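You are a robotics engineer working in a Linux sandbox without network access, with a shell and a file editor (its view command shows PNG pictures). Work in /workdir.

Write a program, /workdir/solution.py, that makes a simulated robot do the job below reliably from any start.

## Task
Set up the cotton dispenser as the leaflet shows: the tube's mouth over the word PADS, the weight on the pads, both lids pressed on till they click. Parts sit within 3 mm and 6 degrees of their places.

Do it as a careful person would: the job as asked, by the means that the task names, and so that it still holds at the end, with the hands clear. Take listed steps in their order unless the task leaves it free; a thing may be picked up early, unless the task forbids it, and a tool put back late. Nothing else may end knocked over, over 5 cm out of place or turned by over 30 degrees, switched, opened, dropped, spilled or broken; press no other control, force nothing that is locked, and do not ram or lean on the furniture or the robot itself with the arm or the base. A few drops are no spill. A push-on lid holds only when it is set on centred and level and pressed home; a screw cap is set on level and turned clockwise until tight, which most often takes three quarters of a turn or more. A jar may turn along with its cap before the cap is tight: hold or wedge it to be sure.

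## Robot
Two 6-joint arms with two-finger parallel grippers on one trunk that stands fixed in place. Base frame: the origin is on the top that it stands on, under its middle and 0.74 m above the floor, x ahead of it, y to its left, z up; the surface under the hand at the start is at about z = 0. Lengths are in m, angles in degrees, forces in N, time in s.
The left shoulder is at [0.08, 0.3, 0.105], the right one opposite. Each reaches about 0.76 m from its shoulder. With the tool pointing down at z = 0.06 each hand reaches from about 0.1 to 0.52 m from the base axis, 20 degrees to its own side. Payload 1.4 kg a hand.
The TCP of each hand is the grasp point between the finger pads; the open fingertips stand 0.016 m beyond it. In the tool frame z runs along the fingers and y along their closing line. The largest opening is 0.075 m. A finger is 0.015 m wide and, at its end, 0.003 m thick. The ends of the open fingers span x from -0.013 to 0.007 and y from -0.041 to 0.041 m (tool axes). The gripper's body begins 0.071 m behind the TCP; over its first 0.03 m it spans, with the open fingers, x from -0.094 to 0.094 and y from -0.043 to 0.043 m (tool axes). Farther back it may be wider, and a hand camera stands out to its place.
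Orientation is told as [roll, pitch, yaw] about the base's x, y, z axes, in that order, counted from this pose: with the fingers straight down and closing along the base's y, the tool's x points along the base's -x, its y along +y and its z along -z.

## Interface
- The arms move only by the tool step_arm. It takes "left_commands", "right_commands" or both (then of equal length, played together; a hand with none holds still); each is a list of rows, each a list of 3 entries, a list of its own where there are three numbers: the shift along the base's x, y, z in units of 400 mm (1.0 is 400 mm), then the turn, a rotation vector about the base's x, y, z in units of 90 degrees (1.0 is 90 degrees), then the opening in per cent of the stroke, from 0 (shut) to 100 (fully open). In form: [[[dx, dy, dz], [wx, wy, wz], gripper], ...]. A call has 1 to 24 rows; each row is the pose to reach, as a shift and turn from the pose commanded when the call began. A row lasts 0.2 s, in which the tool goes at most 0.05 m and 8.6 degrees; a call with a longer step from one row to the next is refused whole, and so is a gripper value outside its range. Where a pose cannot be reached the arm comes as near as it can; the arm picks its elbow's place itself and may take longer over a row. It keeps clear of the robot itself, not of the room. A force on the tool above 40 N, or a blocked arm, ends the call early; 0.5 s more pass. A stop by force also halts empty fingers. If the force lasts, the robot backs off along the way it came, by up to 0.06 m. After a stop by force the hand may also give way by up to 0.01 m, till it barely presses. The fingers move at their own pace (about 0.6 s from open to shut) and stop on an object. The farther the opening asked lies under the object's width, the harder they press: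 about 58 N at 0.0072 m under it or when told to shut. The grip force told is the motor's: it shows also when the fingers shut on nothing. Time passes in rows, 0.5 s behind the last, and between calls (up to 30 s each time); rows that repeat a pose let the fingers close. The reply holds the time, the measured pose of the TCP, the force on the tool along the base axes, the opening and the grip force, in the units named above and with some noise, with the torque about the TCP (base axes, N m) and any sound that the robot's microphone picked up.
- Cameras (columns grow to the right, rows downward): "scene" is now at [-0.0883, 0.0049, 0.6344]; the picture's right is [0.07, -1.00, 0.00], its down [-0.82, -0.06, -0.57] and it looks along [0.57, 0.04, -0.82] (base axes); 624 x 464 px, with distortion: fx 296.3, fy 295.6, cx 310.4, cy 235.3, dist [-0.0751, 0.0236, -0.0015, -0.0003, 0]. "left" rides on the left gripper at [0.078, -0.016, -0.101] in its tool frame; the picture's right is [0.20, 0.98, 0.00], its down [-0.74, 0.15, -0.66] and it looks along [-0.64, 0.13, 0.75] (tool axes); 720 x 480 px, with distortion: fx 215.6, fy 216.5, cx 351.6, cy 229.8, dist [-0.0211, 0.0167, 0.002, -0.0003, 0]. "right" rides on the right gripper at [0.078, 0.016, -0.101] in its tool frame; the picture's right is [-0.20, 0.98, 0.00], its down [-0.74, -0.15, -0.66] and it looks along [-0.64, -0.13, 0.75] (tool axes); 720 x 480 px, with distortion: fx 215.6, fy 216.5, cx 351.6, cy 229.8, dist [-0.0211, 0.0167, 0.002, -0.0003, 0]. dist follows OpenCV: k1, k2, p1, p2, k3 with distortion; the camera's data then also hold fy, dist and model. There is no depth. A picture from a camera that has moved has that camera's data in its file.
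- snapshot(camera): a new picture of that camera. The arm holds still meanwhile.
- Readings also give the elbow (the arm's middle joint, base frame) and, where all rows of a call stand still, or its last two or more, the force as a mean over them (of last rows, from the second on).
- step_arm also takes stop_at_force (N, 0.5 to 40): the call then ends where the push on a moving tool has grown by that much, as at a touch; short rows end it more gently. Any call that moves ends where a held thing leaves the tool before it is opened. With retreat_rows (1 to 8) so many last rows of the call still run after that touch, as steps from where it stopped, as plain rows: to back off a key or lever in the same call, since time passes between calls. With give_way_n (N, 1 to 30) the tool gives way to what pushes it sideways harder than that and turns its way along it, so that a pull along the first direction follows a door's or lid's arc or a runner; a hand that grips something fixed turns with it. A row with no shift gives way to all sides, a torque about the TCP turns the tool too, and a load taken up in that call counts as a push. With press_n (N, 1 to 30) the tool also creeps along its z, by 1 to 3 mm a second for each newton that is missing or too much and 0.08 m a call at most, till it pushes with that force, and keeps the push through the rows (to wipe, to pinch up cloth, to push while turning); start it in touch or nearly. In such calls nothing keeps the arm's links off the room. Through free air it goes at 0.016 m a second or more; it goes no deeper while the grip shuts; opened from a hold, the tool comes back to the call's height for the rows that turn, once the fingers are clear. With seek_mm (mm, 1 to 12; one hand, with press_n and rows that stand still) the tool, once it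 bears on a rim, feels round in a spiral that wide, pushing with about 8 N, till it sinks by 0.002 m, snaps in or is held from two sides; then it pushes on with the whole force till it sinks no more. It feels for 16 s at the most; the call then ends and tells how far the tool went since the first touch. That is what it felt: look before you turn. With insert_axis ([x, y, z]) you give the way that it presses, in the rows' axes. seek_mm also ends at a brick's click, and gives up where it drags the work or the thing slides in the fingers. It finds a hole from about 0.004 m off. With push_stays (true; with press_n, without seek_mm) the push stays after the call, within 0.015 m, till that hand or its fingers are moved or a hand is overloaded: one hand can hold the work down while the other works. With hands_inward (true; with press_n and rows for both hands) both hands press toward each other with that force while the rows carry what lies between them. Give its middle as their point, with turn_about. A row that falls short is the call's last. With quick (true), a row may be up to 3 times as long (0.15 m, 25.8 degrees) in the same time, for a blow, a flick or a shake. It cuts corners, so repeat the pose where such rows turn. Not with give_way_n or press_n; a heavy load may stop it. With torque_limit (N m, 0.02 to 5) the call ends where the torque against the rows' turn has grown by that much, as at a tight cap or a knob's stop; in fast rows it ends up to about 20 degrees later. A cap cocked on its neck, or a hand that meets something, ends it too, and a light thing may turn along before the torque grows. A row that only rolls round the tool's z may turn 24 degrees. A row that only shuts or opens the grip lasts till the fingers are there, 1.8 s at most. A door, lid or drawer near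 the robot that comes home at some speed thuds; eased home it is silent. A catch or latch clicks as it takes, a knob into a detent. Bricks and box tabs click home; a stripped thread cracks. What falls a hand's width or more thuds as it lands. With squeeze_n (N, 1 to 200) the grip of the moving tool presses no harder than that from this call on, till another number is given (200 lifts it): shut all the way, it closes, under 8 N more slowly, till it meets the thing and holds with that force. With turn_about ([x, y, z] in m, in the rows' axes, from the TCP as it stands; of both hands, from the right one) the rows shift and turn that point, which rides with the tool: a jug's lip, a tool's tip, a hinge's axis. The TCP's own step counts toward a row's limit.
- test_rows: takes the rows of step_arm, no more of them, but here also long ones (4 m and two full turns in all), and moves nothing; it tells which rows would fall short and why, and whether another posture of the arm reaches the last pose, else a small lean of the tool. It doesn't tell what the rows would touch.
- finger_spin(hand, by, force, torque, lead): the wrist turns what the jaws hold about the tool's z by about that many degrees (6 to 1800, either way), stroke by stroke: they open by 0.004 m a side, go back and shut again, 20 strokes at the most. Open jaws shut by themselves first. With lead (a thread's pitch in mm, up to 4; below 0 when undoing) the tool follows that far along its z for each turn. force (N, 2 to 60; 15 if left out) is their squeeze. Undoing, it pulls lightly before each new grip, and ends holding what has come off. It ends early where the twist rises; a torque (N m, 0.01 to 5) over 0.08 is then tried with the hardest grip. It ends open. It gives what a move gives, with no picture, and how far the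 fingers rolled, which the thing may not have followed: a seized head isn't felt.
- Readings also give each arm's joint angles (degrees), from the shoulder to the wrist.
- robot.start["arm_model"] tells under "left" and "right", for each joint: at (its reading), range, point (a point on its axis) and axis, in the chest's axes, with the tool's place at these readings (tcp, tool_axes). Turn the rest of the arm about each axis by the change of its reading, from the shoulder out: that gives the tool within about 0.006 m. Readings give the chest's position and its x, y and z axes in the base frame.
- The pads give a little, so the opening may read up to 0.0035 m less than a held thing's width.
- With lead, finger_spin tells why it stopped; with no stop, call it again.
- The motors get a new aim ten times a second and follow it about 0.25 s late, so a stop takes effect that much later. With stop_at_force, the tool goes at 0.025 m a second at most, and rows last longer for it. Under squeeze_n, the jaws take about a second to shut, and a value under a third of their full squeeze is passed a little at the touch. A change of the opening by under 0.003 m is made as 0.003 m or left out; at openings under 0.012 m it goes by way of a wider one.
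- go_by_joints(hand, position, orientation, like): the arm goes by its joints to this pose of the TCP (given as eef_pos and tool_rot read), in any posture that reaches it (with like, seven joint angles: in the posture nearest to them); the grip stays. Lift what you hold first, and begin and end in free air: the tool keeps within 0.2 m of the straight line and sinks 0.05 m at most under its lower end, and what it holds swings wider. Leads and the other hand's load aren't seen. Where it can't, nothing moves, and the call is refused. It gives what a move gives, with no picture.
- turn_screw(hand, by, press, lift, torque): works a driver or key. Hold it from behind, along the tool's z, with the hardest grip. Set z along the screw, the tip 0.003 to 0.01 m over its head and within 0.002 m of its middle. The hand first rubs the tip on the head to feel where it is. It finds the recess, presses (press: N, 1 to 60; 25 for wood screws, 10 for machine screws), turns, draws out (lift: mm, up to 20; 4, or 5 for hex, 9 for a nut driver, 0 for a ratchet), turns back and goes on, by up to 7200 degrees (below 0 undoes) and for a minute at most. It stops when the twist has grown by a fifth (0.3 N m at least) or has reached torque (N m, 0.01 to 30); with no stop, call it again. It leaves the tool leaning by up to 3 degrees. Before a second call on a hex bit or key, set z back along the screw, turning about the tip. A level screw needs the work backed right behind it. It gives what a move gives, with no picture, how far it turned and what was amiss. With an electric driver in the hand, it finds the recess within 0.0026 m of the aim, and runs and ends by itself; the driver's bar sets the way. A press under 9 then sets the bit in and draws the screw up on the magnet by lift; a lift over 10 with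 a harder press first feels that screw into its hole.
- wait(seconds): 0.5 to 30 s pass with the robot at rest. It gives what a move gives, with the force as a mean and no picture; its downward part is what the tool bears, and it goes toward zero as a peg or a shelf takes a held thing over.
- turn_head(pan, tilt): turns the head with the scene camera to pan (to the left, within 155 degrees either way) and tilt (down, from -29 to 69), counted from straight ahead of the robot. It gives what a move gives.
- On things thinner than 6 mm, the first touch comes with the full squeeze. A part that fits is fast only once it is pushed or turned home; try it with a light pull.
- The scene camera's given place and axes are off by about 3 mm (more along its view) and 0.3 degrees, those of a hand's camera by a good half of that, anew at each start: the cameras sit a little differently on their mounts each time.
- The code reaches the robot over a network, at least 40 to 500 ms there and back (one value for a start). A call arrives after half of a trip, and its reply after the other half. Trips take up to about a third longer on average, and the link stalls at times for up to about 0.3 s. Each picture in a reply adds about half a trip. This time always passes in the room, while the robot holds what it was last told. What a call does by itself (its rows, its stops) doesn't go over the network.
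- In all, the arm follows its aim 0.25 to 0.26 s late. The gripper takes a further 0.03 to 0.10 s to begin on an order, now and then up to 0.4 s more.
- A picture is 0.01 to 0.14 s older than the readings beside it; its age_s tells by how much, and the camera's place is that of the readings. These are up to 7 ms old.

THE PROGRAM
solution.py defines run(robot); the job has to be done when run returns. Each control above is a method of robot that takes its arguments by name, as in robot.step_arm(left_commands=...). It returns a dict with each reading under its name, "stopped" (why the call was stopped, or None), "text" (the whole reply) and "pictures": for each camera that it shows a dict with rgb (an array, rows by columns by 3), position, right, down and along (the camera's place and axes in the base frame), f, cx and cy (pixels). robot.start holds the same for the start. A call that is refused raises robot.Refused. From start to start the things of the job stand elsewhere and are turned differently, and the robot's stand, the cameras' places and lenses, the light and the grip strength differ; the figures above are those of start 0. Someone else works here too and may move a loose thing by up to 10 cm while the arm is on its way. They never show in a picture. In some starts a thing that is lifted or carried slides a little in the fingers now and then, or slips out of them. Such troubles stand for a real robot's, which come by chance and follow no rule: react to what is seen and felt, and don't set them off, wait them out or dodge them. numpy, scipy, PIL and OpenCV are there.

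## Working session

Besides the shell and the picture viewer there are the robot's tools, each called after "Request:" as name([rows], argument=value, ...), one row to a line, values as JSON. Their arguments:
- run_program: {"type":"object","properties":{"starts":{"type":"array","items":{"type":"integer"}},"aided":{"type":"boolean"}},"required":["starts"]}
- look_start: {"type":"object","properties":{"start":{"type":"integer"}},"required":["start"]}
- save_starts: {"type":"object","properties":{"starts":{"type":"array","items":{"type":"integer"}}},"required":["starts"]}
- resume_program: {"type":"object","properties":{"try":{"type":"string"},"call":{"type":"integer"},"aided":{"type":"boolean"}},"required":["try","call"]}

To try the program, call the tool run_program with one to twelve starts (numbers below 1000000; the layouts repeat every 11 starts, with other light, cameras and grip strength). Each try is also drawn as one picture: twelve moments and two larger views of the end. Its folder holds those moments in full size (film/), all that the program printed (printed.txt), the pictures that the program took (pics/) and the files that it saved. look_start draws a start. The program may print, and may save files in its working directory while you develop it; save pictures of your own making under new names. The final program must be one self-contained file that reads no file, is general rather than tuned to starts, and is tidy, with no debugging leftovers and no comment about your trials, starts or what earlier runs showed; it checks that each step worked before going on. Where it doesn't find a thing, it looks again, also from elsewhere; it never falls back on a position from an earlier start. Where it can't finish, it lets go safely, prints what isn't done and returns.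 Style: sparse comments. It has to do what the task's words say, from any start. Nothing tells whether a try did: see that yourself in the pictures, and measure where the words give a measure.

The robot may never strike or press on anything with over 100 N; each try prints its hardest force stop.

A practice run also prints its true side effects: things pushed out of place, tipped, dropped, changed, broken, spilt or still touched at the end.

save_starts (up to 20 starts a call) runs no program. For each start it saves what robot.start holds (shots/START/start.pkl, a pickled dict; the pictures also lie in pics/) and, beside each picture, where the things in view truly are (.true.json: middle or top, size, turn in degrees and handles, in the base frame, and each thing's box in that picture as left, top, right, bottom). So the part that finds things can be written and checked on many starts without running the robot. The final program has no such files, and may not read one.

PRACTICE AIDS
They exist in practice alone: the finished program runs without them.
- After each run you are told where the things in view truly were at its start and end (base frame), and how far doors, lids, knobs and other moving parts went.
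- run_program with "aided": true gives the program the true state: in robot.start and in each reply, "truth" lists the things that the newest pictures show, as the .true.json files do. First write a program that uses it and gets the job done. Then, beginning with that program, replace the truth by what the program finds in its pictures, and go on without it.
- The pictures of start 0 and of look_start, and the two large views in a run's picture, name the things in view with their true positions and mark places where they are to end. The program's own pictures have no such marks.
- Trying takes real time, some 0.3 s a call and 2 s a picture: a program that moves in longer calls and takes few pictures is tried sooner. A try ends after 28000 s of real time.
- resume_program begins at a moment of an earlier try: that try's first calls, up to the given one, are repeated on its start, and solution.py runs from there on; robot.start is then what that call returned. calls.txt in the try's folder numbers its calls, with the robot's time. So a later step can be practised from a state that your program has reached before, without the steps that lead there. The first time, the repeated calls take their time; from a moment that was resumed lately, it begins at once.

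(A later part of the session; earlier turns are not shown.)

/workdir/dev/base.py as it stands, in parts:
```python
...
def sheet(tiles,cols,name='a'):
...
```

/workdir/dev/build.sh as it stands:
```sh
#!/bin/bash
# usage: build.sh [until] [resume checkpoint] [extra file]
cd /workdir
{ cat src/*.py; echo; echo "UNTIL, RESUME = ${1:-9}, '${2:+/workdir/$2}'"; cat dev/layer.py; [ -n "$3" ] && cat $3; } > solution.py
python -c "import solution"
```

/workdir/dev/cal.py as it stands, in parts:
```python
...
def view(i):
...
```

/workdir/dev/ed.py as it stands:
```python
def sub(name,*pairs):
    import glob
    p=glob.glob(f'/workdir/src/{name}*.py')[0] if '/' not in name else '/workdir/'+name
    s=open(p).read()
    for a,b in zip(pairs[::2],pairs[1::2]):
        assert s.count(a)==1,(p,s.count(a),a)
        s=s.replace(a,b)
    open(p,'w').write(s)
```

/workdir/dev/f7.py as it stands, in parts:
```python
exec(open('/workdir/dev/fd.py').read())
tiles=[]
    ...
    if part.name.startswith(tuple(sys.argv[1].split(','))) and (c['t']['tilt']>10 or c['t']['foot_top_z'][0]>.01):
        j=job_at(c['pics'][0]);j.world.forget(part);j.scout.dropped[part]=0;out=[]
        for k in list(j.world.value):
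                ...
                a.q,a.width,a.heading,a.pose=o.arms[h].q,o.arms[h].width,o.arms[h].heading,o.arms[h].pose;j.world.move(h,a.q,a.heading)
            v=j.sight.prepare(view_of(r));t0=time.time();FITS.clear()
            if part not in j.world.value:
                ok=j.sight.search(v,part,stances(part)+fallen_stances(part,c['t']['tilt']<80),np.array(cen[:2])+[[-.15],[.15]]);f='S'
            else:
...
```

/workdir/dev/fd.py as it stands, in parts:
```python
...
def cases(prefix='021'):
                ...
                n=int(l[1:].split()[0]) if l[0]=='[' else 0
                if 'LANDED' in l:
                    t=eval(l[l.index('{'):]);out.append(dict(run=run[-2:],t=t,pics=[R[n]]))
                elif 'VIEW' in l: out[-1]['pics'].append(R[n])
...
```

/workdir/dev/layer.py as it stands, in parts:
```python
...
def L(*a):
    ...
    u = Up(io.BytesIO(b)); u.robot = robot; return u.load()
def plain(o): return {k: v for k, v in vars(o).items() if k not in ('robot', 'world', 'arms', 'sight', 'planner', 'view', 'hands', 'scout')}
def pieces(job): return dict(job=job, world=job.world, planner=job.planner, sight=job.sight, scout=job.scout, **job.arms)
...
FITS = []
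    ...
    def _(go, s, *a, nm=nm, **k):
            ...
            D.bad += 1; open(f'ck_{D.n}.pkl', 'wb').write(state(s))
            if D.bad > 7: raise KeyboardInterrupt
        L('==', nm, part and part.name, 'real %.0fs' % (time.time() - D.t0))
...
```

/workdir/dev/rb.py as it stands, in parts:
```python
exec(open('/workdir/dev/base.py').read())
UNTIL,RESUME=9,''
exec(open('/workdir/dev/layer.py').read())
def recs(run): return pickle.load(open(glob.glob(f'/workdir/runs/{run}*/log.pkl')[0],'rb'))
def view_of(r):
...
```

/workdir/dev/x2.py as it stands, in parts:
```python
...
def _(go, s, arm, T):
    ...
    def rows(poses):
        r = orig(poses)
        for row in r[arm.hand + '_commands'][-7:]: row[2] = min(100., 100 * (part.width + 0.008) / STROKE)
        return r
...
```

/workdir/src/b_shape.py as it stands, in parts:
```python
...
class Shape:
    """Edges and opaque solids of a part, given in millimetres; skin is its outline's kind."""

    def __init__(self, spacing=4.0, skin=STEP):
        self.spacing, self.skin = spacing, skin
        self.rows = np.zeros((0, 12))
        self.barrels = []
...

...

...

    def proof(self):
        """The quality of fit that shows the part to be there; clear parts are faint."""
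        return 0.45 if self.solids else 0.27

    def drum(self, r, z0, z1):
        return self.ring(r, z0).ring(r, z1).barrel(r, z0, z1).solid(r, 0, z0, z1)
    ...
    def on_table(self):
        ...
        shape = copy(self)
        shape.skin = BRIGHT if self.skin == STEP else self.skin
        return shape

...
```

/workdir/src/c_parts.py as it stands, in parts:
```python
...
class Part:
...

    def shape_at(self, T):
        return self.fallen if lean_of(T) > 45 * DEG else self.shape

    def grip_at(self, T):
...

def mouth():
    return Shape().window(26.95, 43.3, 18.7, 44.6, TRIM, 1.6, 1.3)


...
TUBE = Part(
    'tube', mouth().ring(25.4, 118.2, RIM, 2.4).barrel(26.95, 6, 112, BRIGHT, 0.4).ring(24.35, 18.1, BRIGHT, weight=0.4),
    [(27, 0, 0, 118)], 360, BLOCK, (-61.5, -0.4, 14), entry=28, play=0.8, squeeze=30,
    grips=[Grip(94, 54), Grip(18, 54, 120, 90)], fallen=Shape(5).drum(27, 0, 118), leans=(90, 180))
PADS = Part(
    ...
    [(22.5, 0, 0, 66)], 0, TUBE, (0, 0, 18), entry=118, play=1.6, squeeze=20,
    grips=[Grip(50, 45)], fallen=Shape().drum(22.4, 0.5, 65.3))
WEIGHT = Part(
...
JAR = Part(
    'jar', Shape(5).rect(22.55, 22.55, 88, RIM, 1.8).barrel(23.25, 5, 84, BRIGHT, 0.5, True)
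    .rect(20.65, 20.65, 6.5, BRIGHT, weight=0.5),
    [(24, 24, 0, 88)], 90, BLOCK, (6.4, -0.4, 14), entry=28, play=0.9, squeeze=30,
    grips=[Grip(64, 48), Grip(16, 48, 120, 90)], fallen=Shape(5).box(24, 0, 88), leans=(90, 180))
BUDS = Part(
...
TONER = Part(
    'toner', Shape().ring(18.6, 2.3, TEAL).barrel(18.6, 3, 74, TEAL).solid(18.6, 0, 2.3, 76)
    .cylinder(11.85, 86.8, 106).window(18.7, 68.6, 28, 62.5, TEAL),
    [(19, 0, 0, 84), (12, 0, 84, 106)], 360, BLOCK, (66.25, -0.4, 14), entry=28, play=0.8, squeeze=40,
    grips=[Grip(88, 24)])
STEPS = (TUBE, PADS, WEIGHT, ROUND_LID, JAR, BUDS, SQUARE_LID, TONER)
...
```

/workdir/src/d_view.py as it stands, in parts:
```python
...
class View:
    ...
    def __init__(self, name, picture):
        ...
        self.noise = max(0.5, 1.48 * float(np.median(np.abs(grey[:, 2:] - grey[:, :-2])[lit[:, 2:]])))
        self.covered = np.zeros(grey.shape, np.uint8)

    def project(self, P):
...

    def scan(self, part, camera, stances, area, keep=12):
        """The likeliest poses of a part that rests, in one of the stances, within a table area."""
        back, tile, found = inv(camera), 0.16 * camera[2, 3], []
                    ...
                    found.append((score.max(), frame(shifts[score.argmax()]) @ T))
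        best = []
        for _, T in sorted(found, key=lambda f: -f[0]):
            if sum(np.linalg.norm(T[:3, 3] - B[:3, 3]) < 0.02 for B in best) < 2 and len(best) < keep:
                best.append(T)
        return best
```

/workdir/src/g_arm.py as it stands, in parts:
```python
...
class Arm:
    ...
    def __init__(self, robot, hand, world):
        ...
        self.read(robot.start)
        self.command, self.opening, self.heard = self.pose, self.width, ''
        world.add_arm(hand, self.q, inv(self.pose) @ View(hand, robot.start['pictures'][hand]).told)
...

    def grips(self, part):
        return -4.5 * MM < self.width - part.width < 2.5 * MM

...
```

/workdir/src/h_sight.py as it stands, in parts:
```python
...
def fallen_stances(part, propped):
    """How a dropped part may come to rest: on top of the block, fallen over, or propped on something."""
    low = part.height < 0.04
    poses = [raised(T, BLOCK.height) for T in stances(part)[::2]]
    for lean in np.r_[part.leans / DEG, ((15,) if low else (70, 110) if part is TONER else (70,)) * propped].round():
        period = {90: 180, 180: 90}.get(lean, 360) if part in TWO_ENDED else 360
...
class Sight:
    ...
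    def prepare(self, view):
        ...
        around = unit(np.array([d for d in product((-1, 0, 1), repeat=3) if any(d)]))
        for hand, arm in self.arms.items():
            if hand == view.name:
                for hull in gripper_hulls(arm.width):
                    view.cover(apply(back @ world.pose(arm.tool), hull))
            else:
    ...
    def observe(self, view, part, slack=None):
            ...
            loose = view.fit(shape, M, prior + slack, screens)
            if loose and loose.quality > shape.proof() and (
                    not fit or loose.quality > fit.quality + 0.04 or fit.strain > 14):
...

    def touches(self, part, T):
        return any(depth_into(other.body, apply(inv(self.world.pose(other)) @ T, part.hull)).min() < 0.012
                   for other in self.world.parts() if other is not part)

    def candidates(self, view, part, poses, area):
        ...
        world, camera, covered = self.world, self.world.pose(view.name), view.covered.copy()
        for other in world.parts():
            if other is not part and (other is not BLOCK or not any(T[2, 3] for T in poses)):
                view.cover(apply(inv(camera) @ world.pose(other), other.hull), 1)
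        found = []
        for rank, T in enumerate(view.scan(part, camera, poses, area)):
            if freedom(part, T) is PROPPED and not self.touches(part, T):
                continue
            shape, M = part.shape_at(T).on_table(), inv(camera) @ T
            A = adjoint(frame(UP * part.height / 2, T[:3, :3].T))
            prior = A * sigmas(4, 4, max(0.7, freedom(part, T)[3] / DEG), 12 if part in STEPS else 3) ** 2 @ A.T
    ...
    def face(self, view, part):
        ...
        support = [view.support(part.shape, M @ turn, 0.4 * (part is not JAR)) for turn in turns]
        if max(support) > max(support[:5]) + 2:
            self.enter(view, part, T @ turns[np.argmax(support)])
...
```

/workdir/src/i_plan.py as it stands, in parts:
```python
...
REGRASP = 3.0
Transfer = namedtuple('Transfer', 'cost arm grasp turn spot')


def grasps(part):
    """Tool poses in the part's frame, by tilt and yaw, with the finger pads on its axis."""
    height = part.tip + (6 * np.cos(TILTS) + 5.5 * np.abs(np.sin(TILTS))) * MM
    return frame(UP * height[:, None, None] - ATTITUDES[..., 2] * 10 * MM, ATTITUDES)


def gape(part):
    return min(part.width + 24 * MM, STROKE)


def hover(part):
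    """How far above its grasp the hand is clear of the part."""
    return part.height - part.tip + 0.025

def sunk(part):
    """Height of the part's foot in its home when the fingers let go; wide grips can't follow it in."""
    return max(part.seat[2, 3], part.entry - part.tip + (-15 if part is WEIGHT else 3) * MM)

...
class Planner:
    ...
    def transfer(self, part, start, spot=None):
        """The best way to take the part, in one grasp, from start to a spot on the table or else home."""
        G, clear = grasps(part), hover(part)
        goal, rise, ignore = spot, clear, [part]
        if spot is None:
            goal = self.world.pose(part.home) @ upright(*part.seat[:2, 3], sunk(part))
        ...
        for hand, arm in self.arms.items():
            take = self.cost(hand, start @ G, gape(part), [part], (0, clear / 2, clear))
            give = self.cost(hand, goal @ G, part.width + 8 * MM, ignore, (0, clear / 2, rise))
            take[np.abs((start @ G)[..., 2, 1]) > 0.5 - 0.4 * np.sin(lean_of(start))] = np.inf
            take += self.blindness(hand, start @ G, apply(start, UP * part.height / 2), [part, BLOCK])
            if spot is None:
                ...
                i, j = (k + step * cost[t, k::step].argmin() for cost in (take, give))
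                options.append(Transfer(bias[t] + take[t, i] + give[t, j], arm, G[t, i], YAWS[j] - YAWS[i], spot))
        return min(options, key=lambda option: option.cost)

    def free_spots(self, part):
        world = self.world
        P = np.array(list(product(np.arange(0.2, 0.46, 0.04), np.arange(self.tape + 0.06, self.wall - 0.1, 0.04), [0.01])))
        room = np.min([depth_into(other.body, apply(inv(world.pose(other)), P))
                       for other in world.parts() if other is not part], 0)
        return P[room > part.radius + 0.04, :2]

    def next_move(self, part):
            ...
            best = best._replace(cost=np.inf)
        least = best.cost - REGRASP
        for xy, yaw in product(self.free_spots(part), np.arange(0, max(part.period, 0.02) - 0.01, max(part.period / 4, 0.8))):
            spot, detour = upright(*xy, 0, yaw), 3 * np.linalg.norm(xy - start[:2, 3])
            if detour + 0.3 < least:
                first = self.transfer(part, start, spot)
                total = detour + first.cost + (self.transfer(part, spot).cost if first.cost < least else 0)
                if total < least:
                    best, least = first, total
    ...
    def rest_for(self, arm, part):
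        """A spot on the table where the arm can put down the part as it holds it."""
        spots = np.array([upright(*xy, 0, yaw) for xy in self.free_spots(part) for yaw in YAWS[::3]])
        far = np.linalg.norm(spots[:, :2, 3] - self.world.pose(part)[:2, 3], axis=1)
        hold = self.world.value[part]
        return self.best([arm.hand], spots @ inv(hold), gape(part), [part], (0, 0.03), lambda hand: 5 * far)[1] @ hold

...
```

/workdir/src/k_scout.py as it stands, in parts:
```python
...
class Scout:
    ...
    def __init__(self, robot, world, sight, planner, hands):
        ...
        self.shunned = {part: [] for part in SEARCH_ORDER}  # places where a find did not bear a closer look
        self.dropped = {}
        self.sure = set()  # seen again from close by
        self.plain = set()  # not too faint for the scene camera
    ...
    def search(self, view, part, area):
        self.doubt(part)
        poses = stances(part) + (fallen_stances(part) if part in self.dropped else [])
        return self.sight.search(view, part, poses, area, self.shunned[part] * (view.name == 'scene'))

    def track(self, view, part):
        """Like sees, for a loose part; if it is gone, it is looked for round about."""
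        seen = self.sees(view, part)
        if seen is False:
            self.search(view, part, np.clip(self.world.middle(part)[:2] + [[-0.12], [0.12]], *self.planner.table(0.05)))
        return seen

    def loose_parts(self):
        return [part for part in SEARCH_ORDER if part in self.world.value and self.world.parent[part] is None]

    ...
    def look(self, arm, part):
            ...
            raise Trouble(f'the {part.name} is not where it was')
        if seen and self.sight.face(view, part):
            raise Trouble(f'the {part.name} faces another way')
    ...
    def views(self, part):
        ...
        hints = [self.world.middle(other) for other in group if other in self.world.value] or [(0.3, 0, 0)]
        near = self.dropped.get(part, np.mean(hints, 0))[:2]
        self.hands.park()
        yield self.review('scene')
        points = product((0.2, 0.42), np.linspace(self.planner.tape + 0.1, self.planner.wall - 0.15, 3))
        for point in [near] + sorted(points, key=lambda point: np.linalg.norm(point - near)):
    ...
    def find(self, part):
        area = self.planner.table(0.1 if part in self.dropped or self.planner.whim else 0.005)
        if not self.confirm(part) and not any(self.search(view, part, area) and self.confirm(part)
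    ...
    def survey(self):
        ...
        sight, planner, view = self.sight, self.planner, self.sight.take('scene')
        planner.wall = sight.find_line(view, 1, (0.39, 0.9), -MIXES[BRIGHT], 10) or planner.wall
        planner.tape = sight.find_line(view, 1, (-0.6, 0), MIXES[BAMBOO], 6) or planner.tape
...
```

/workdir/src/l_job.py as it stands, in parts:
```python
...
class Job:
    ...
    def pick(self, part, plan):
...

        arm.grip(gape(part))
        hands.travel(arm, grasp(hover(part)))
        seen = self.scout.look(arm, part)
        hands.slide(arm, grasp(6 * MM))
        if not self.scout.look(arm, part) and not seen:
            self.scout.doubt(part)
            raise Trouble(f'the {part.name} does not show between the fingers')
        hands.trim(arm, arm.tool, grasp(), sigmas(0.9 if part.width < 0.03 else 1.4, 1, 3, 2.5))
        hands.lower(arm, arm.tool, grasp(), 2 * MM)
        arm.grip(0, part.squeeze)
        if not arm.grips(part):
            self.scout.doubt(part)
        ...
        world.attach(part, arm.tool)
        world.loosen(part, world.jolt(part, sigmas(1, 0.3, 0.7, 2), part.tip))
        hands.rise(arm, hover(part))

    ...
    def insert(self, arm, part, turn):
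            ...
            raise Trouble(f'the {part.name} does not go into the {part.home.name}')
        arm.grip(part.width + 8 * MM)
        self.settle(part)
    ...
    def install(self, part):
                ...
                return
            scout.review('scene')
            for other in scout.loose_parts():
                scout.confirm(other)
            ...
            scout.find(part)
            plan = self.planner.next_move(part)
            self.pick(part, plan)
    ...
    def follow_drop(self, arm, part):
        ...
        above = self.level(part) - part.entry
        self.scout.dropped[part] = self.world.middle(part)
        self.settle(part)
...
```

View /workdir/v/a.png

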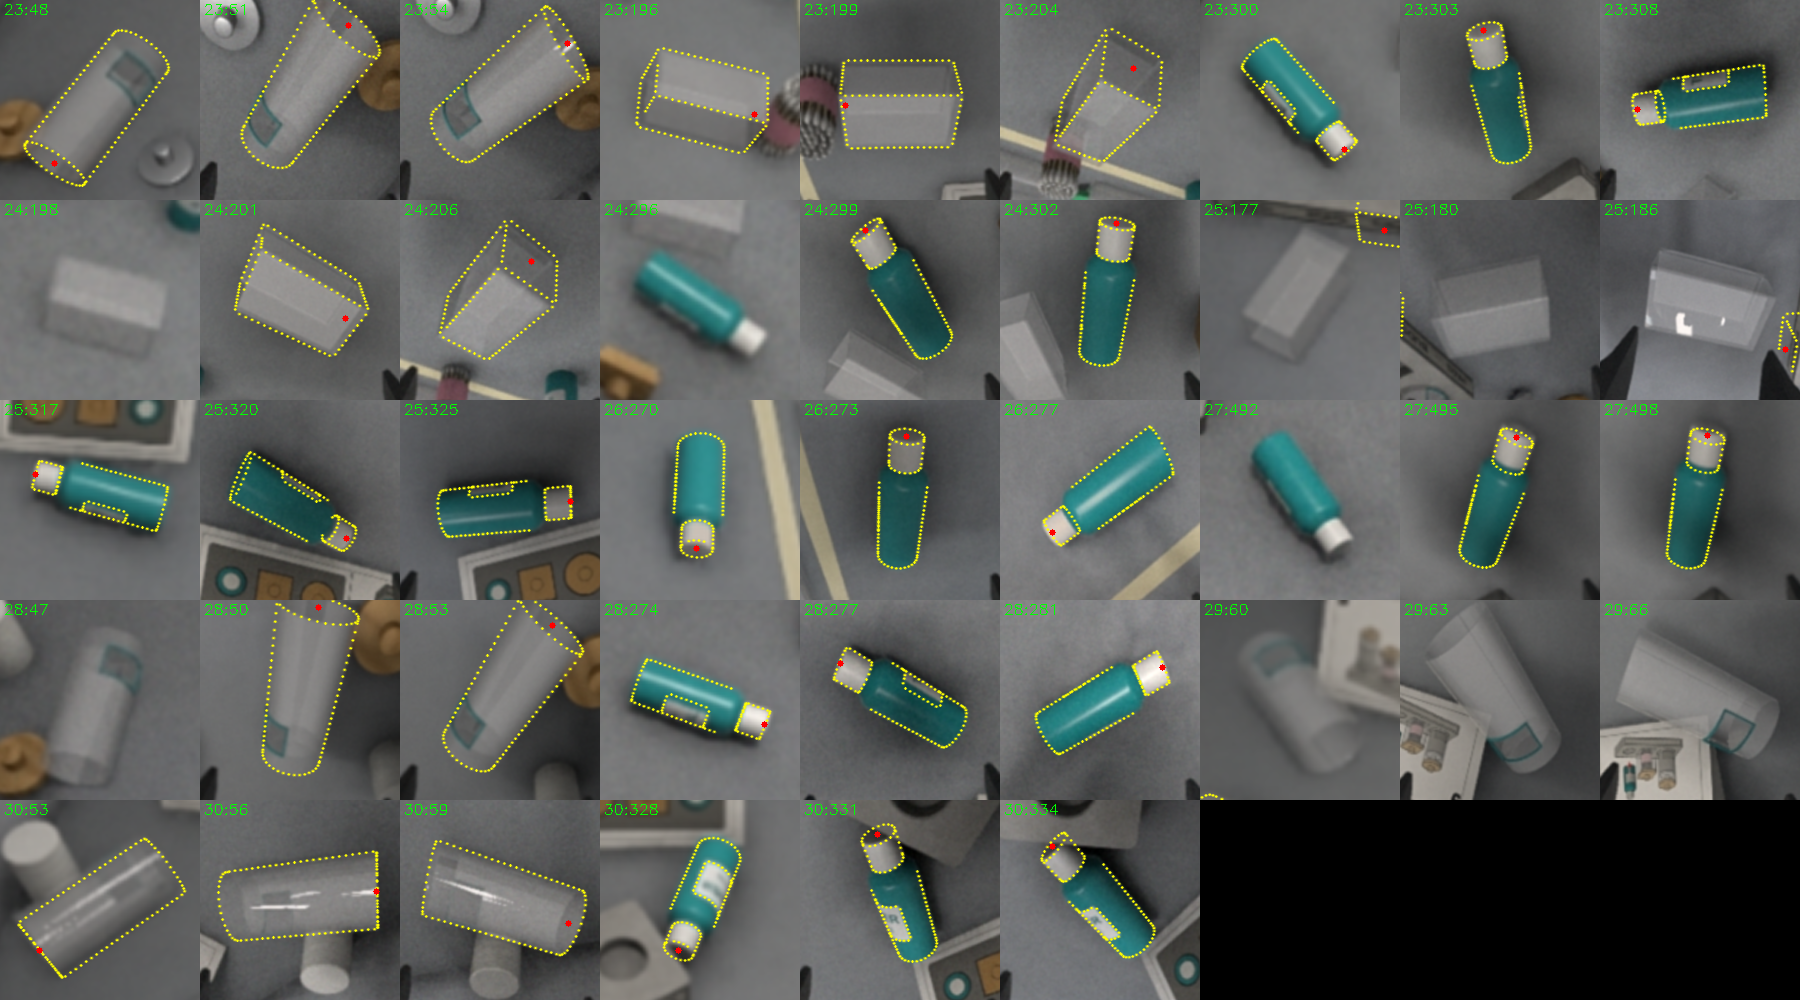

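```bash
cd /workdir && python - <<'E'
import sys; sys.path.insert(0,'dev')
from ed import sub
sub('b_','''    def proof(self):
        """The quality of fit that shows the part to be there; clear parts are faint."""
        return 0.45 if self.solids else 0.27

''','','''    """Edges and opaque solids of a part, given in millimetres; skin is its outline's kind."""

    def __init__(self, spacing=4.0, skin=STEP):
        self.spacing, self.skin = spacing, skin
''','''    """Edges and opaque solids of a part, given in millimetres.

    skin: the kind of its outline. proof: the quality of fit that shows it to be there.
    """

    def __init__(self, spacing=4.0, skin=STEP, proof=0.45):
        self.spacing, self.skin, self.proof = spacing, skin, proof
''','''        shape.skin = BRIGHT if self.skin == STEP else self.skin
''','''        shape.skin = BRIGHT if self.skin == STEP and self.proof < 0.5 else self.skin
''')
sub('b_',' and self.proof < 0.5','')
sub('c_','''def mouth():
    return Shape().window(26.95, 43.3, 18.7, 44.6, TRIM, 1.6, 1.3)
''','''def bottle():
    return Shape().ring(18.6, 2.3, TEAL).barrel(18.6, 3, 74, TEAL).solid(18.6, 0, 2.3, 76).cylinder(11.85, 86.8, 106)
''','''mouth().ring(25.4, 118.2, RIM, 2.4).barrel(26.95, 6, 112, BRIGHT, 0.4).ring(24.35, 18.1, BRIGHT, weight=0.4),''','''Shape(proof=0.27).ring(25.4, 118.2, RIM, 2.4).barrel(26.95, 6, 112, BRIGHT, 0.4)
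    .ring(24.35, 18.1, BRIGHT, weight=0.4).window(26.95, 43.3, 18.7, 44.6, TRIM, 1.6, 1.3),''',
'Shape(5).drum','Shape(5, BRIGHT, 0.36).drum','Shape().drum','Shape(4, BRIGHT).drum','Shape(5).box','Shape(5, BRIGHT, 0.36).box',"Shape(5).rect(22.55","Shape(5, proof=0.27).rect(22.55",
'''Shape().ring(18.6, 2.3, TEAL).barrel(18.6, 3, 74, TEAL).solid(18.6, 0, 2.3, 76)
    .cylinder(11.85, 86.8, 106).window(''','bottle().window(','grips=[Grip(88, 24)])','grips=[Grip(88, 24)], fallen=bottle())',
'''    def shape_at(self, T):
        return self.fallen if lean_of(T) > 45 * DEG else self.shape
''','''    def shape_at(self, T, on_table=False):
        return self.fallen if lean_of(T) > 45 * DEG else self.shape.on_table() if on_table else self.shape
''')
sub('d_','''    def scan(self, part, camera, stances, area, keep=12):
        """The likeliest poses of a part that rests, in one of the stances, within a table area."""''','''    def scan(self, part, camera, stances, area):
        """Poses of a part that rests, in one of the stances, within a table area; the likeliest first."""''',
'part.shape_at(T).on_table()','part.shape_at(T, True)','''        best = []
        for _, T in sorted(found, key=lambda f: -f[0]):
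            if sum(np.linalg.norm(T[:3, 3] - B[:3, 3]) < 0.02 for B in best) < 2 and len(best) < keep:
                best.append(T)
        return best
''','''        return [T for _, T in sorted(found, key=lambda f: -f[0])]
''')
s=open('src/h_sight.py').read().replace('shape.proof()','shape.proof');open('src/h_sight.py','w').write(s)
sub('h_','''    def touches(self, part, T):
        return any(depth_into(other.body, apply(inv(self.world.pose(other)) @ T, part.hull)).min() < 0.012
                   for other in self.world.parts() if other is not part)
''','''    def shortlist(self, part, poses):
        """The first few poses that differ, cut through nothing, and touch something if they need a prop."""
        others = [(other.body, inv(self.world.pose(other))) for other in self.world.parts() if other is not part]
        kept = []
        for T in poses:
            if len(kept) < 12 and sum(np.linalg.norm((T - K)[:3, 3]) + abs(T - K)[2, 2] / 10 < 0.02 for K in kept) < 2:
                gap = min((depth_into(body, apply(back @ T, part.hull)).min() for body, back in others), default=1)
                if part not in STEPS or -0.009 < gap < (0.012 if freedom(part, T) is PROPPED else 9):
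                    kept.append(T)
        return kept
''','''        for rank, T in enumerate(view.scan(part, camera, poses, area)):
            if freedom(part, T) is PROPPED and not self.touches(part, T):
                continue
            shape, M = part.shape_at(T).on_table(), inv(camera) @ T
''','''        for rank, T in enumerate(self.shortlist(part, view.scan(part, camera, poses, area))):
            shape, M = part.shape_at(T, True), inv(camera) @ T
''','''        if max(support) > max(support[:5]) + 2:''','''        if 'L' in globals() and len(support) in (10, 120): L('    flip %.1f %.1f' % (max(support[:len(support) // 2]), max(support[len(support) // 2:])))
        if max(support) > max(support[:5]) + 2:''')
E
(O=b python dev/f7.py wei,rou,squ,ton 150 0.06 12 > /tmp/b.txt 2>&1 &) ; python dev/f7.py tube,jar 200 0.08 9 1 | grep -v "obs\|search"; sleep 30; cat /tmp/b.txt
```

```text
[48 0]     cands [(0.11, 83, 422), (0.09, 219, 358), (0.07, 215, 373), (0.02, 393, 140)]
[48 0]     flip -17.2 -21.9
[51 0]     flip -16.5 -18.7
[54 0]     flip -28.3 -21.6
23 tube 90 STrue q0.42 [-137   83    0] l89 4s | True q0.38 [-136   84    0] l89 0s | FTrue q0.40 [-134   77    1] l90 0s
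[196 0]     cands [(0.06, 441, -285), (0.05, 296, -287), (-0.01, 336, -305), (-0.01, 255, -335)]
[199 0]     cands [(0.53, 356, -163), (0.51, 335, -250), (0.1, 223, -337), (0.04, 267, -335)]
[199 0]     flip 18.1 15.9
[204 0]     flip 5.5 12.0
23 jar 90 - | STrue q0.81 [ 6 -1 -2] l89 6s | FTrue q0.49 [ 6 -5 -3] l89 0s
[198 0]     cands [(0.0, 301, -136), (-0.01, 341, -208), (-0.03, 298, -132), (-0.05, 343, -144)]
[201 0]     cands [(0.27, 317, -195), (0.12, 333, -110), (0.11, 306, -192), (-0.02, 380, -291)]
[201 0]     flip 23.3 14.9
[206 0]     flip 12.8 5.6
24 jar 90 - | STrue q0.54 [-4 -1 -1] l90 6s | True q0.40 [-4 -2 -1] l90 0s
[177 0]     cands [(0.11, 317, 154), (0.08, 349, 204), (0.08, 340, 121), (0.04, 221, 218)]
[177 0]     flip 1.1 9.0
[186 0]     flip 0.9 7.8
25 jar 90 STrue q0.48 [141 -44   0] l91 3s | None q0.33 [141 -44   0] l91 0s | FTrue q0.45 [140 -34  -1] l93 0s
[47 0]     cands [(0.11, 220, 325), (0.05, 362, 180), (0.05, 361, 186), (0.04, 220, 310)]
[50 0]     cands [(0.19, 221, 306), (0.19, 221, 321), (0.04, 177, 302), (0.03, 249, 310)]
[50 0]     flip -28.1 -20.9
[53 0]     flip -10.9 -29.5
28 tube 90 - | STrue q0.48 [-4  1 -1] l91 6s | True q0.53 [-4  2 -1] l90 0s
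[60 0]     cands [(0.25, 398, 295), (0.24, 389, 303), (0.22, 416, 285), (0.13, 267, 240)]
[60 0]     flip -24.4 -24.8
[63 0]     flip -23.9 -12.8
[66 0]     flip -15.8 -30.2
29 tube 90 STrue q0.39 [5 0 0] l88 3s | FTrue q0.64 [0 0 0] l90 1s | True q0.64 [0 0 0] l90 0s
[53 0]     cands [(0.08, 288, 409), (0.07, 356, 374), (0.06, 365, 477), (0.03, 368, 475)]
[56 0]     cands [(0.02, 306, 405), (-0.01, 318, 433), (-0.02, 318, 433), (-0.02, 288, 418)]
[59 0]     cands [(0.14, 306, 395), (0.13, 320, 385), (0.07, 293, 443), (0.0, 342, 374)]
[59 0]     flip -31.2 -30.1
30 tube 90 - | - | STrue q0.39 [12 48  0] l91 6s
23 toner 90 STrue q0.53 [1 0 0] l91 4s | True q0.70 [ 1  0 -1] l90 0s | True q0.64 [1 0 0] l90 0s
24 square lid 90 STrue q0.58 [ 3 -4  0] l92 3s | None q0.45 [ 3 -4  0] l92 0s | None q0.44 [ 3 -4  0] l92 0s
24 toner 90 STrue q0.53 [-5  0  0] l89 3s | FTrue q0.63 [-5  0  0] l89 0s | True q0.73 [-5  1  0] l89 0s
25 weight 135 STrue q0.53 [-156   29    2] l134 1s | False q0.06 [-156   29    2] l134 0s | False q0.06 [-156   29    2] l134 0s
25 square lid 142 STrue q0.89 [9 2 0] l143 3s | True q0.61 [8 2 0] l143 0s | True q0.64 [8 2 0] l143 0s
25 toner 90 STrue q0.63 [8 1 0] l87 3s | True q0.47 [13  3 -2] l89 0s | True q0.56 [11  2 -1] l89 0s
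26 toner 90 STrue q0.56 [5 1 0] l90 3s | FTrue q0.68 [ 6  1 -1] l90 0s | True q0.58 [ 6  1 -1] l90 0s
27 toner 90 - | STrue q0.69 [ 8  2 -5] l87 7s | True q0.67 [ 8  2 -5] l87 0s
28 round lid 145 STrue q0.61 [-4  5  0] l145 2s | True q0.59 [-3  6  0] l146 0s | True q0.61 [-4  6  0] l147 0s
28 square lid 0 STrue q0.80 [ 2  2 -4] l3 5s | True q0.70 [-2  2  0] l1 0s | True q0.67 [-1  1  0] l0 0s
28 toner 90 STrue q0.61 [-2  1  1] l87 4s | True q0.59 [-2  1  1] l89 0s | FTrue q0.63 [-2  1  1] l88 0s
30 round lid 13 STrue q0.46 [ 5  6 -4] l0 3s | False q0.29 [ 5  6 -4] l0 0s | None q0.34 [ 5  6 -4] l0 0s
30 toner 90 STrue q0.60 [1 0 0] l89 4s | True q0.55 [1 0 0] l90 0s | True q0.61 [0 0 0] l90 0s
```

```bash
cd /workdir && python - <<'E'
import sys; sys.path.insert(0,'dev')
from ed import sub
sub('dev/fd.py',"t=t,pics=[R[n]]))","t=t,pics=[R[n]],before=R[max(k for k in R if k<pick and R[k]['cam']=='scene')]))","                if 'LANDED' in l:","                if '== pick' in l: pick=n+1\n                if 'LANDED' in l:")
sub('d_','''        self.covered = np.zeros(grey.shape, np.uint8)
''','''        self.covered, self.stale = np.zeros((2, *grey.shape), np.uint8)

    def compare(self, earlier):
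        """Marks as stale where no edge has come or gone since an earlier picture from the same place."""
        if np.allclose(self.told, earlier.told, atol=1e-3):
            change = self.rgb - earlier.rgb * np.median((self.rgb + 1) / (earlier.rgb + 1))
            change = np.abs(cv2.GaussianBlur(change, (0, 0), 1.5) - cv2.GaussianBlur(change, (0, 0), 5)).max(2)
            self.stale = cv2.erode(np.uint8(change < 5 * np.median(change)), np.ones((11, 11)))
''')
E
rm dev/fd_021.pkl; cat > dev/f8.py <<'E'
exec(open('/workdir/dev/fd.py').read())
tiles=[]
for c in cases():
    if c['part'] in (TUBE,JAR,WEIGHT) and c['t']['tilt']>10:
        v=view_of(c['pics'][0]);v.compare(view_of(c['before']))
        im=np.clip(v.rgb[...,::-1]*120/v.level,0,255).astype(np.uint8);im[v.stale>0]//=3
        tiles.append(im[80:420,90:540])
sheet(tiles,4)
E
python dev/f8.py
```

```text
(no output)
```

View /workdir/v/a.png

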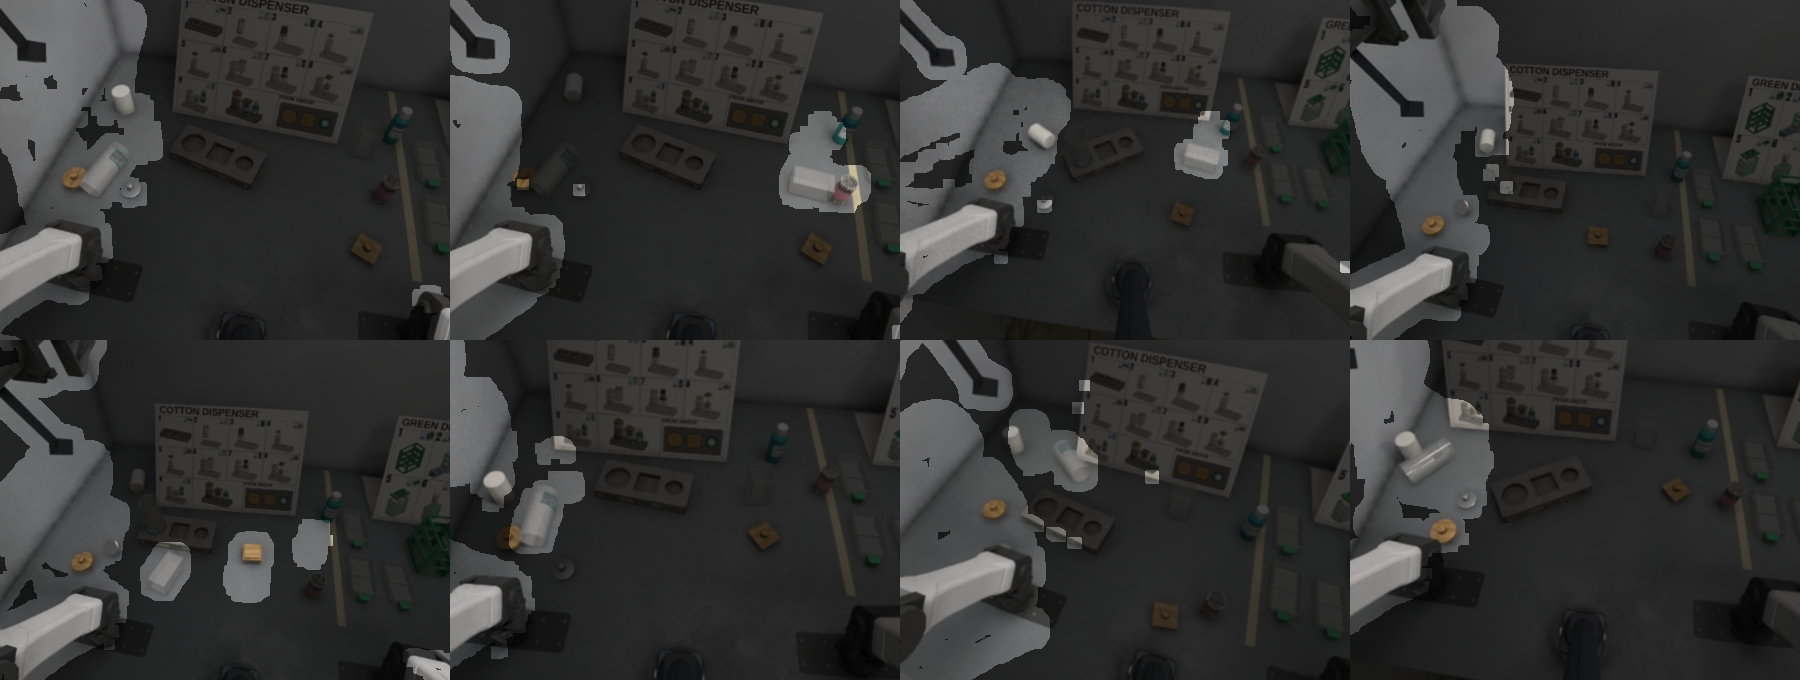

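```bash
cd /workdir && python - <<'E'
import sys; sys.path.insert(0,'dev')
from ed import sub
sub('d_','self.stale = cv2.erode','self.stale |= cv2.erode')
sub('c_','Shape(5, BRIGHT, 0.36).drum','Shape(5, proof=0.42).drum','Shape(5, BRIGHT, 0.36).box','Shape(5, proof=0.42).box')
sub('h_','''    """How a dropped part may come to rest: on top of the block, fallen over, or propped on something."""
    low = part.height < 0.04
    poses = [raised(T, BLOCK.height) for T in stances(part)[::2]]
''','''    """How a dropped part may come to rest: fallen over, and also propped on something if asked."""
    low = part.height < 0.04
    poses = [raised(T, BLOCK.height) for T in stances(part)[::2]] * propped
''','''        for hand, arm in self.arms.items():
            if hand == view.name:
''','''        for hand, arm in self.arms.items():
            view.cover(apply(back, np.vstack([ROOTS[hand] - UP * dz + around * 0.042 for dz in (0, 0.075)])))
            if hand == view.name:
''','''        for other in world.parts():
            if other is not part and (other is not BLOCK or not any(T[2, 3] for T in poses)):
''','''        view.covered |= view.stale
        for other in world.parts():
            if other is not part and (other is not BLOCK or all(freedom(part, T) is not PROPPED for T in poses)):
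''')
sub('i_','''def grasps(part):
    """Tool poses in the part's frame, by tilt and yaw, with the finger pads on its axis."""
    height = part.tip + (6 * np.cos(TILTS) + 5.5 * np.abs(np.sin(TILTS))) * MM
    return frame(UP * height[:, None, None] - ATTITUDES[..., 2] * 10 * MM, ATTITUDES)


def gape(part):
    return min(part.width + 24 * MM, STROKE)
''','''def grasps(grip):
    """Tool poses in the part's frame, by tilt and yaw, with the finger pads on its axis."""
    height = grip.tip + (6 * np.cos(TILTS) + 5.5 * np.abs(np.sin(TILTS))) * MM
    axes = pointing(YAWS[None, :], TILTS[:, None] + grip.slant)
    return frame(UP * height[:, None, None] - axes[..., 2] * 10 * MM, axes)


def gape(width):
    return min(width + 24 * MM, STROKE)
''','part.height - part.tip + 0.025','part.height - part.grip.tip + 0.025','part.entry - part.tip +','part.entry - part.grip.tip +',
'''        G, clear = grasps(part), hover(part)
        goal, rise, ignore = spot, clear, [part]
''','''        grip, clear = part.grip_at(start), hover(part)
        G, goal, rise, ignore = grasps(grip), spot, clear, [part]
''','start @ G, gape(part),','start @ G, gape(grip.width),','goal @ G, part.width + 8 * MM','goal @ G, grip.width + 8 * MM',
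'''            take[np.abs((start @ G)[..., 2, 1]) > 0.5 - 0.4 * np.sin(lean_of(start))] = np.inf
''','''            for cost, T in ((take, start), (give, goal)):
                cost[np.abs((T @ G)[..., 2, 1]) > (0.1 if lean_of(T) > 30 * DEG else 0.4)] = np.inf
''',"'cost arm grasp turn spot'","'cost arm grip grasp turn spot'",'arm, G[t, i], YAWS','arm, grip, G[t, i], YAWS',
'''    def free_spots(self, part):
        world = self.world
''','''    def free_spots(self, part, grip, turns):
        """Poses on the table, clear of the other parts, in which the grip can leave the part."""
        world = self.world
''','''        return P[room > part.radius + 0.04, :2]
''','''        P = P[room > 0.04 + (max(part.radius, part.height / 2) if grip.lean else part.radius)]
        return np.array([upright(x, y, 0, yaw) @ part.leaning(grip.lean) for x, y, _ in P for yaw in turns])
''','''        least = best.cost - REGRASP
        for xy, yaw in product(self.free_spots(part), np.arange(0, max(part.period, 0.02) - 0.01, max(part.period / 4, 0.8))):
            spot, detour = upright(*xy, 0, yaw), 3 * np.linalg.norm(xy - start[:2, 3])
            if detour + 0.3 < least:
                first = self.transfer(part, start, spot)
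                total = detour + first.cost + (self.transfer(part, spot).cost if first.cost < least else 0)
''','''        least, grip = best.cost - REGRASP, best.grip
        turns = YAWS[::12] if grip.lean or part.period > np.pi else YAWS[:12:6] if part.period else [0]
        for spot in self.free_spots(part, grip, turns):
            detour = 3 * np.linalg.norm((spot - start)[:2, 3])
            if detour + 0.3 < least:
                first = self.transfer(part, start, spot)
                total = detour + first.cost
                if total < least and not grip.lean:
                    total += self.transfer(part, spot).cost
''','''        spots = np.array([upright(*xy, 0, yaw) for xy in self.free_spots(part) for yaw in YAWS[::3]])
''','''        spots = self.free_spots(part, arm.hold, YAWS[::3])
''','spots @ inv(hold), gape(part)','spots @ inv(hold), gape(arm.width)')
sub('g_','''    def grips(self, part):
        return -4.5 * MM < self.width - part.width < 2.5 * MM''','''    def grips(self):
        return -4.5 * MM < self.width - self.hold.width < 2.5 * MM''',"self.command, self.opening, self.heard = self.pose, self.width, ''","self.command, self.opening, self.hold, self.heard = self.pose, self.width, None, ''")
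sub('k_','part.height - part.tip','part.height - part.grip.tip',
'''        self.dropped = {}
''','''        self.lost = {}  # where a part was when it dropped or vanished
        self.backdrops = []  # scene pictures from before that
''','''        poses = stances(part) + (fallen_stances(part) if part in self.dropped else [])
''','''        poses = stances(part)
        if part in self.lost and part is not BLOCK:
            poses += fallen_stances(part, bool(view.stale.any() or self.planner.whim))
''','''        if seen is False:
            self.search(view, part, np.clip(self.world.middle(part)[:2] + [[-0.12], [0.12]], *self.planner.table(0.05)))
''','''        if seen is False:
            middle = self.world.middle(part)
            if part in self.sure:
                self.lost[part] = middle
            self.search(view, part, np.clip(middle[:2] + [[-0.12], [0.12]], *self.planner.table(0.05)))
''','''        if seen and self.sight.face(view, part):''','''        if seen and lean_of(world.pose(part)) < 45 * DEG and self.sight.face(view, part):''',
'self.dropped.get(','self.lost.get(','''        yield self.review('scene')
''','''        view = self.review('scene')
        for backdrop in self.backdrops * (part in self.lost):
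            view.compare(backdrop)
        yield view
''','part in self.dropped or','part in self.lost or','''        planner.wall = sight''','''        self.backdrops = [view, view]
        planner.wall = sight''')
sub('l_','''        arm.grip(gape(part))
        hands.travel''','''        arm.hold = plan.grip
        arm.grip(gape(arm.hold.width))
        hands.travel''','0.9 if part.width < 0.03','0.9 if arm.hold.width < 0.03','''        if not arm.grips(part):''','''        if not arm.grips():''',
'sigmas(1, 0.3, 0.7, 2), part.tip))\n','sigmas(1, 0.3, 0.7, 2), arm.hold.tip))\n        self.scout.lost.pop(part, None)\n',
'''        arm.grip(gape(part))
        world.attach(part, None)
        world.loosen(part, world.jolt(part, sigmas(1.5, 3, 3, 2)))
        world.assume(None, part, upright(*world.pose(part)[:2, 3], 0, yaw_of(world.pose(part))), RESTING)
''','''        arm.grip(gape(arm.width))
        world.attach(part, None)
        world.loosen(part, world.jolt(part, sigmas(1.5, 3, 3, 2)))
        if lean_of(spot) < 60 * DEG:
            world.assume(None, part, upright(*world.pose(part)[:2, 3], 0, yaw_of(world.pose(part))), RESTING)
''','arm.grip(part.width + 8 * MM)','arm.grip(part.grip.width + 8 * MM)','- part.tip + 0.02','- part.grip.tip + 0.02',
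'''            scout.review('scene')
''','''            view = scout.review('scene')
''','''            plan = self.planner''','''            scout.backdrops[1:] = [view]
            plan = self.planner''','self.scout.dropped[part]','self.scout.lost[part]','arm.grips(part)','arm.grips()')
sub('dev/layer.py',"'hands', 'scout')}","'hands', 'scout', 'backdrops')}")
sub('dev/x2.py','part.width','arm.hold.width')
sub('dev/f7.py','j.scout.dropped[part]=0;','',"t0=time.time();FITS.clear()\n","t0=time.time();FITS.clear()\n            if i==0: v.compare(view_of(c['before']))\n")
E
grep -n "part\.tip\|part\.width\|dropped\[" src/*.py
(O=b python dev/f7.py wei,rou,squ 150 0.06 12 > /tmp/b.txt 2>&1 &) ; python dev/f7.py tube,jar 200 0.08 9 1 | grep -v "obs\|search"; cat /tmp/b.txt
```

```text
[48 0]     cands [(0.2, 207, 352), (0.15, 203, 373), (0.08, 226, 415), (0.06, 211, 387)]
[48 0]     flip -34.1 -26.2
[51 0]     flip -19.7 -30.2
[54 0]     flip -11.8 -31.4
23 tube 90 STrue q0.49 [-7 -2  0] l91 3s | True q0.47 [-6  0  0] l90 0s | True q0.54 [-6  0  0] l90 0s
[196 0]     cands [(0.34, 353, -162), (0.29, 336, -249), (0.09, 342, -270), (0.05, 330, -252)]
[196 0]     flip 4.9 -1.9
[199 0]     flip 17.2 15.2
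[204 0]     flip 5.5 12.2
23 jar 90 STrue q0.64 [ 0 -1  0] l91 3s | True q0.78 [ 6 -1 -2] l91 0s | FTrue q0.57 [ 6 -5 -3] l89 0s
[198 0]     cands [(0.3, 305, -194), (0.29, 314, -197), (0.29, 323, -113), (0.26, 321, -104)]
[198 0]     flip 0.9 1.6
[201 0]     flip 13.8 11.9
[206 0]     flip 13.0 6.2
24 jar 90 STrue q0.60 [-8 -1  0] l90 2s | True q0.60 [-2  0 -3] l88 0s | True q0.45 [-3 -2 -3] l89 0s
[177 0]     cands [(0.28, 179, 221), (0.27, 177, 209), (0.11, 198, 188), (0.0, 161, 292)]
[177 0]     flip 1.2 -3.3
[180 0]     flip 6.5 7.6
[186 0]     flip 16.7 15.0
25 jar 90 STrue q0.52 [ 5  0 -1] l89 2s | True q0.61 [ 6  1 -1] l90 0s | True q0.57 [ 6  1 -1] l90 0s
[47 0]     cands [(0.14, 217, 301), (0.11, 200, 317), (-0.01, 203, 281), (-0.03, 211, 340)]
[47 0]     flip -36.4 -38.6
[50 0]     flip -29.9 -18.6
[53 0]     flip -9.6 -30.6
28 tube 90 STrue q0.43 [-6  0  0] l90 3s | FTrue q0.51 [-5  0 -1] l90 1s | True q0.54 [-5  0 -1] l90 0s
[60 0]     cands [(0.17, 398, 295), (0.17, 393, 299), (0.1, 404, 320), (0.09, 404, 320)]
[60 0]     flip -45.6 -34.4
29 tube 90 STrue q0.43 [ 46 -14   0] l90 3s | None q0.39 [ 46 -14   0] l90 0s | None q0.41 [ 46 -14   0] l90 0s
[53 0]     cands [(0.14, 325, 369), (0.13, 308, 419), (0.12, 308, 419), (0.11, 333, 488)]
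[56 0]     cands [(0.02, 291, 401), (0.02, 288, 418), (-0.01, 335, 372), (-0.02, 340, 435)]
[59 0]     cands [(0.35, 285, 437), (0.11, 306, 399), (0.06, 379, 453), (0.05, 293, 443)]
[59 0]     flip -24.4 -22.7
30 tube 90 - | - | STrue q0.73 [-1  5  0] l90 5s
24 square lid 90 STrue q0.58 [ 3 -4  0] l92 3s | None q0.45 [ 3 -4  0] l92 0s | None q0.44 [ 3 -4  0] l92 0s
25 weight 135 STrue q0.51 [-156   29    2] l135 1s | False q0.06 [-156   29    2] l135 0s | False q0.06 [-156   29    2] l135 0s
25 square lid 142 STrue q0.89 [9 2 0] l143 3s | True q0.61 [8 2 0] l143 0s | True q0.64 [8 2 0] l143 0s
28 round lid 145 STrue q0.61 [-4  5  0] l145 2s | True q0.59 [-3  6  0] l146 0s | True q0.61 [-4  6  0] l147 0s
28 square lid 0 STrue q0.80 [ 2  2 -4] l3 5s | True q0.70 [-2  2  0] l1 0s | True q0.67 [-1  1  0] l0 0s
30 round lid 13 STrue q0.46 [ 5  6 -4] l0 3s | False q0.29 [ 5  6 -4] l0 0s | None q0.34 [ 5  6 -4] l0 0s
```

```bash
cd /workdir && sed -i 's/if D.bad > 7: raise/if D.bad > getattr(D, "most", 7): raise/' dev/layer.py && { cat dev/x2.py; echo "X.share = 0.33; D.most = 12"; } > /tmp/x.py; dev/build.sh 9 "" /tmp/x.py
```

```text
(no output)
```

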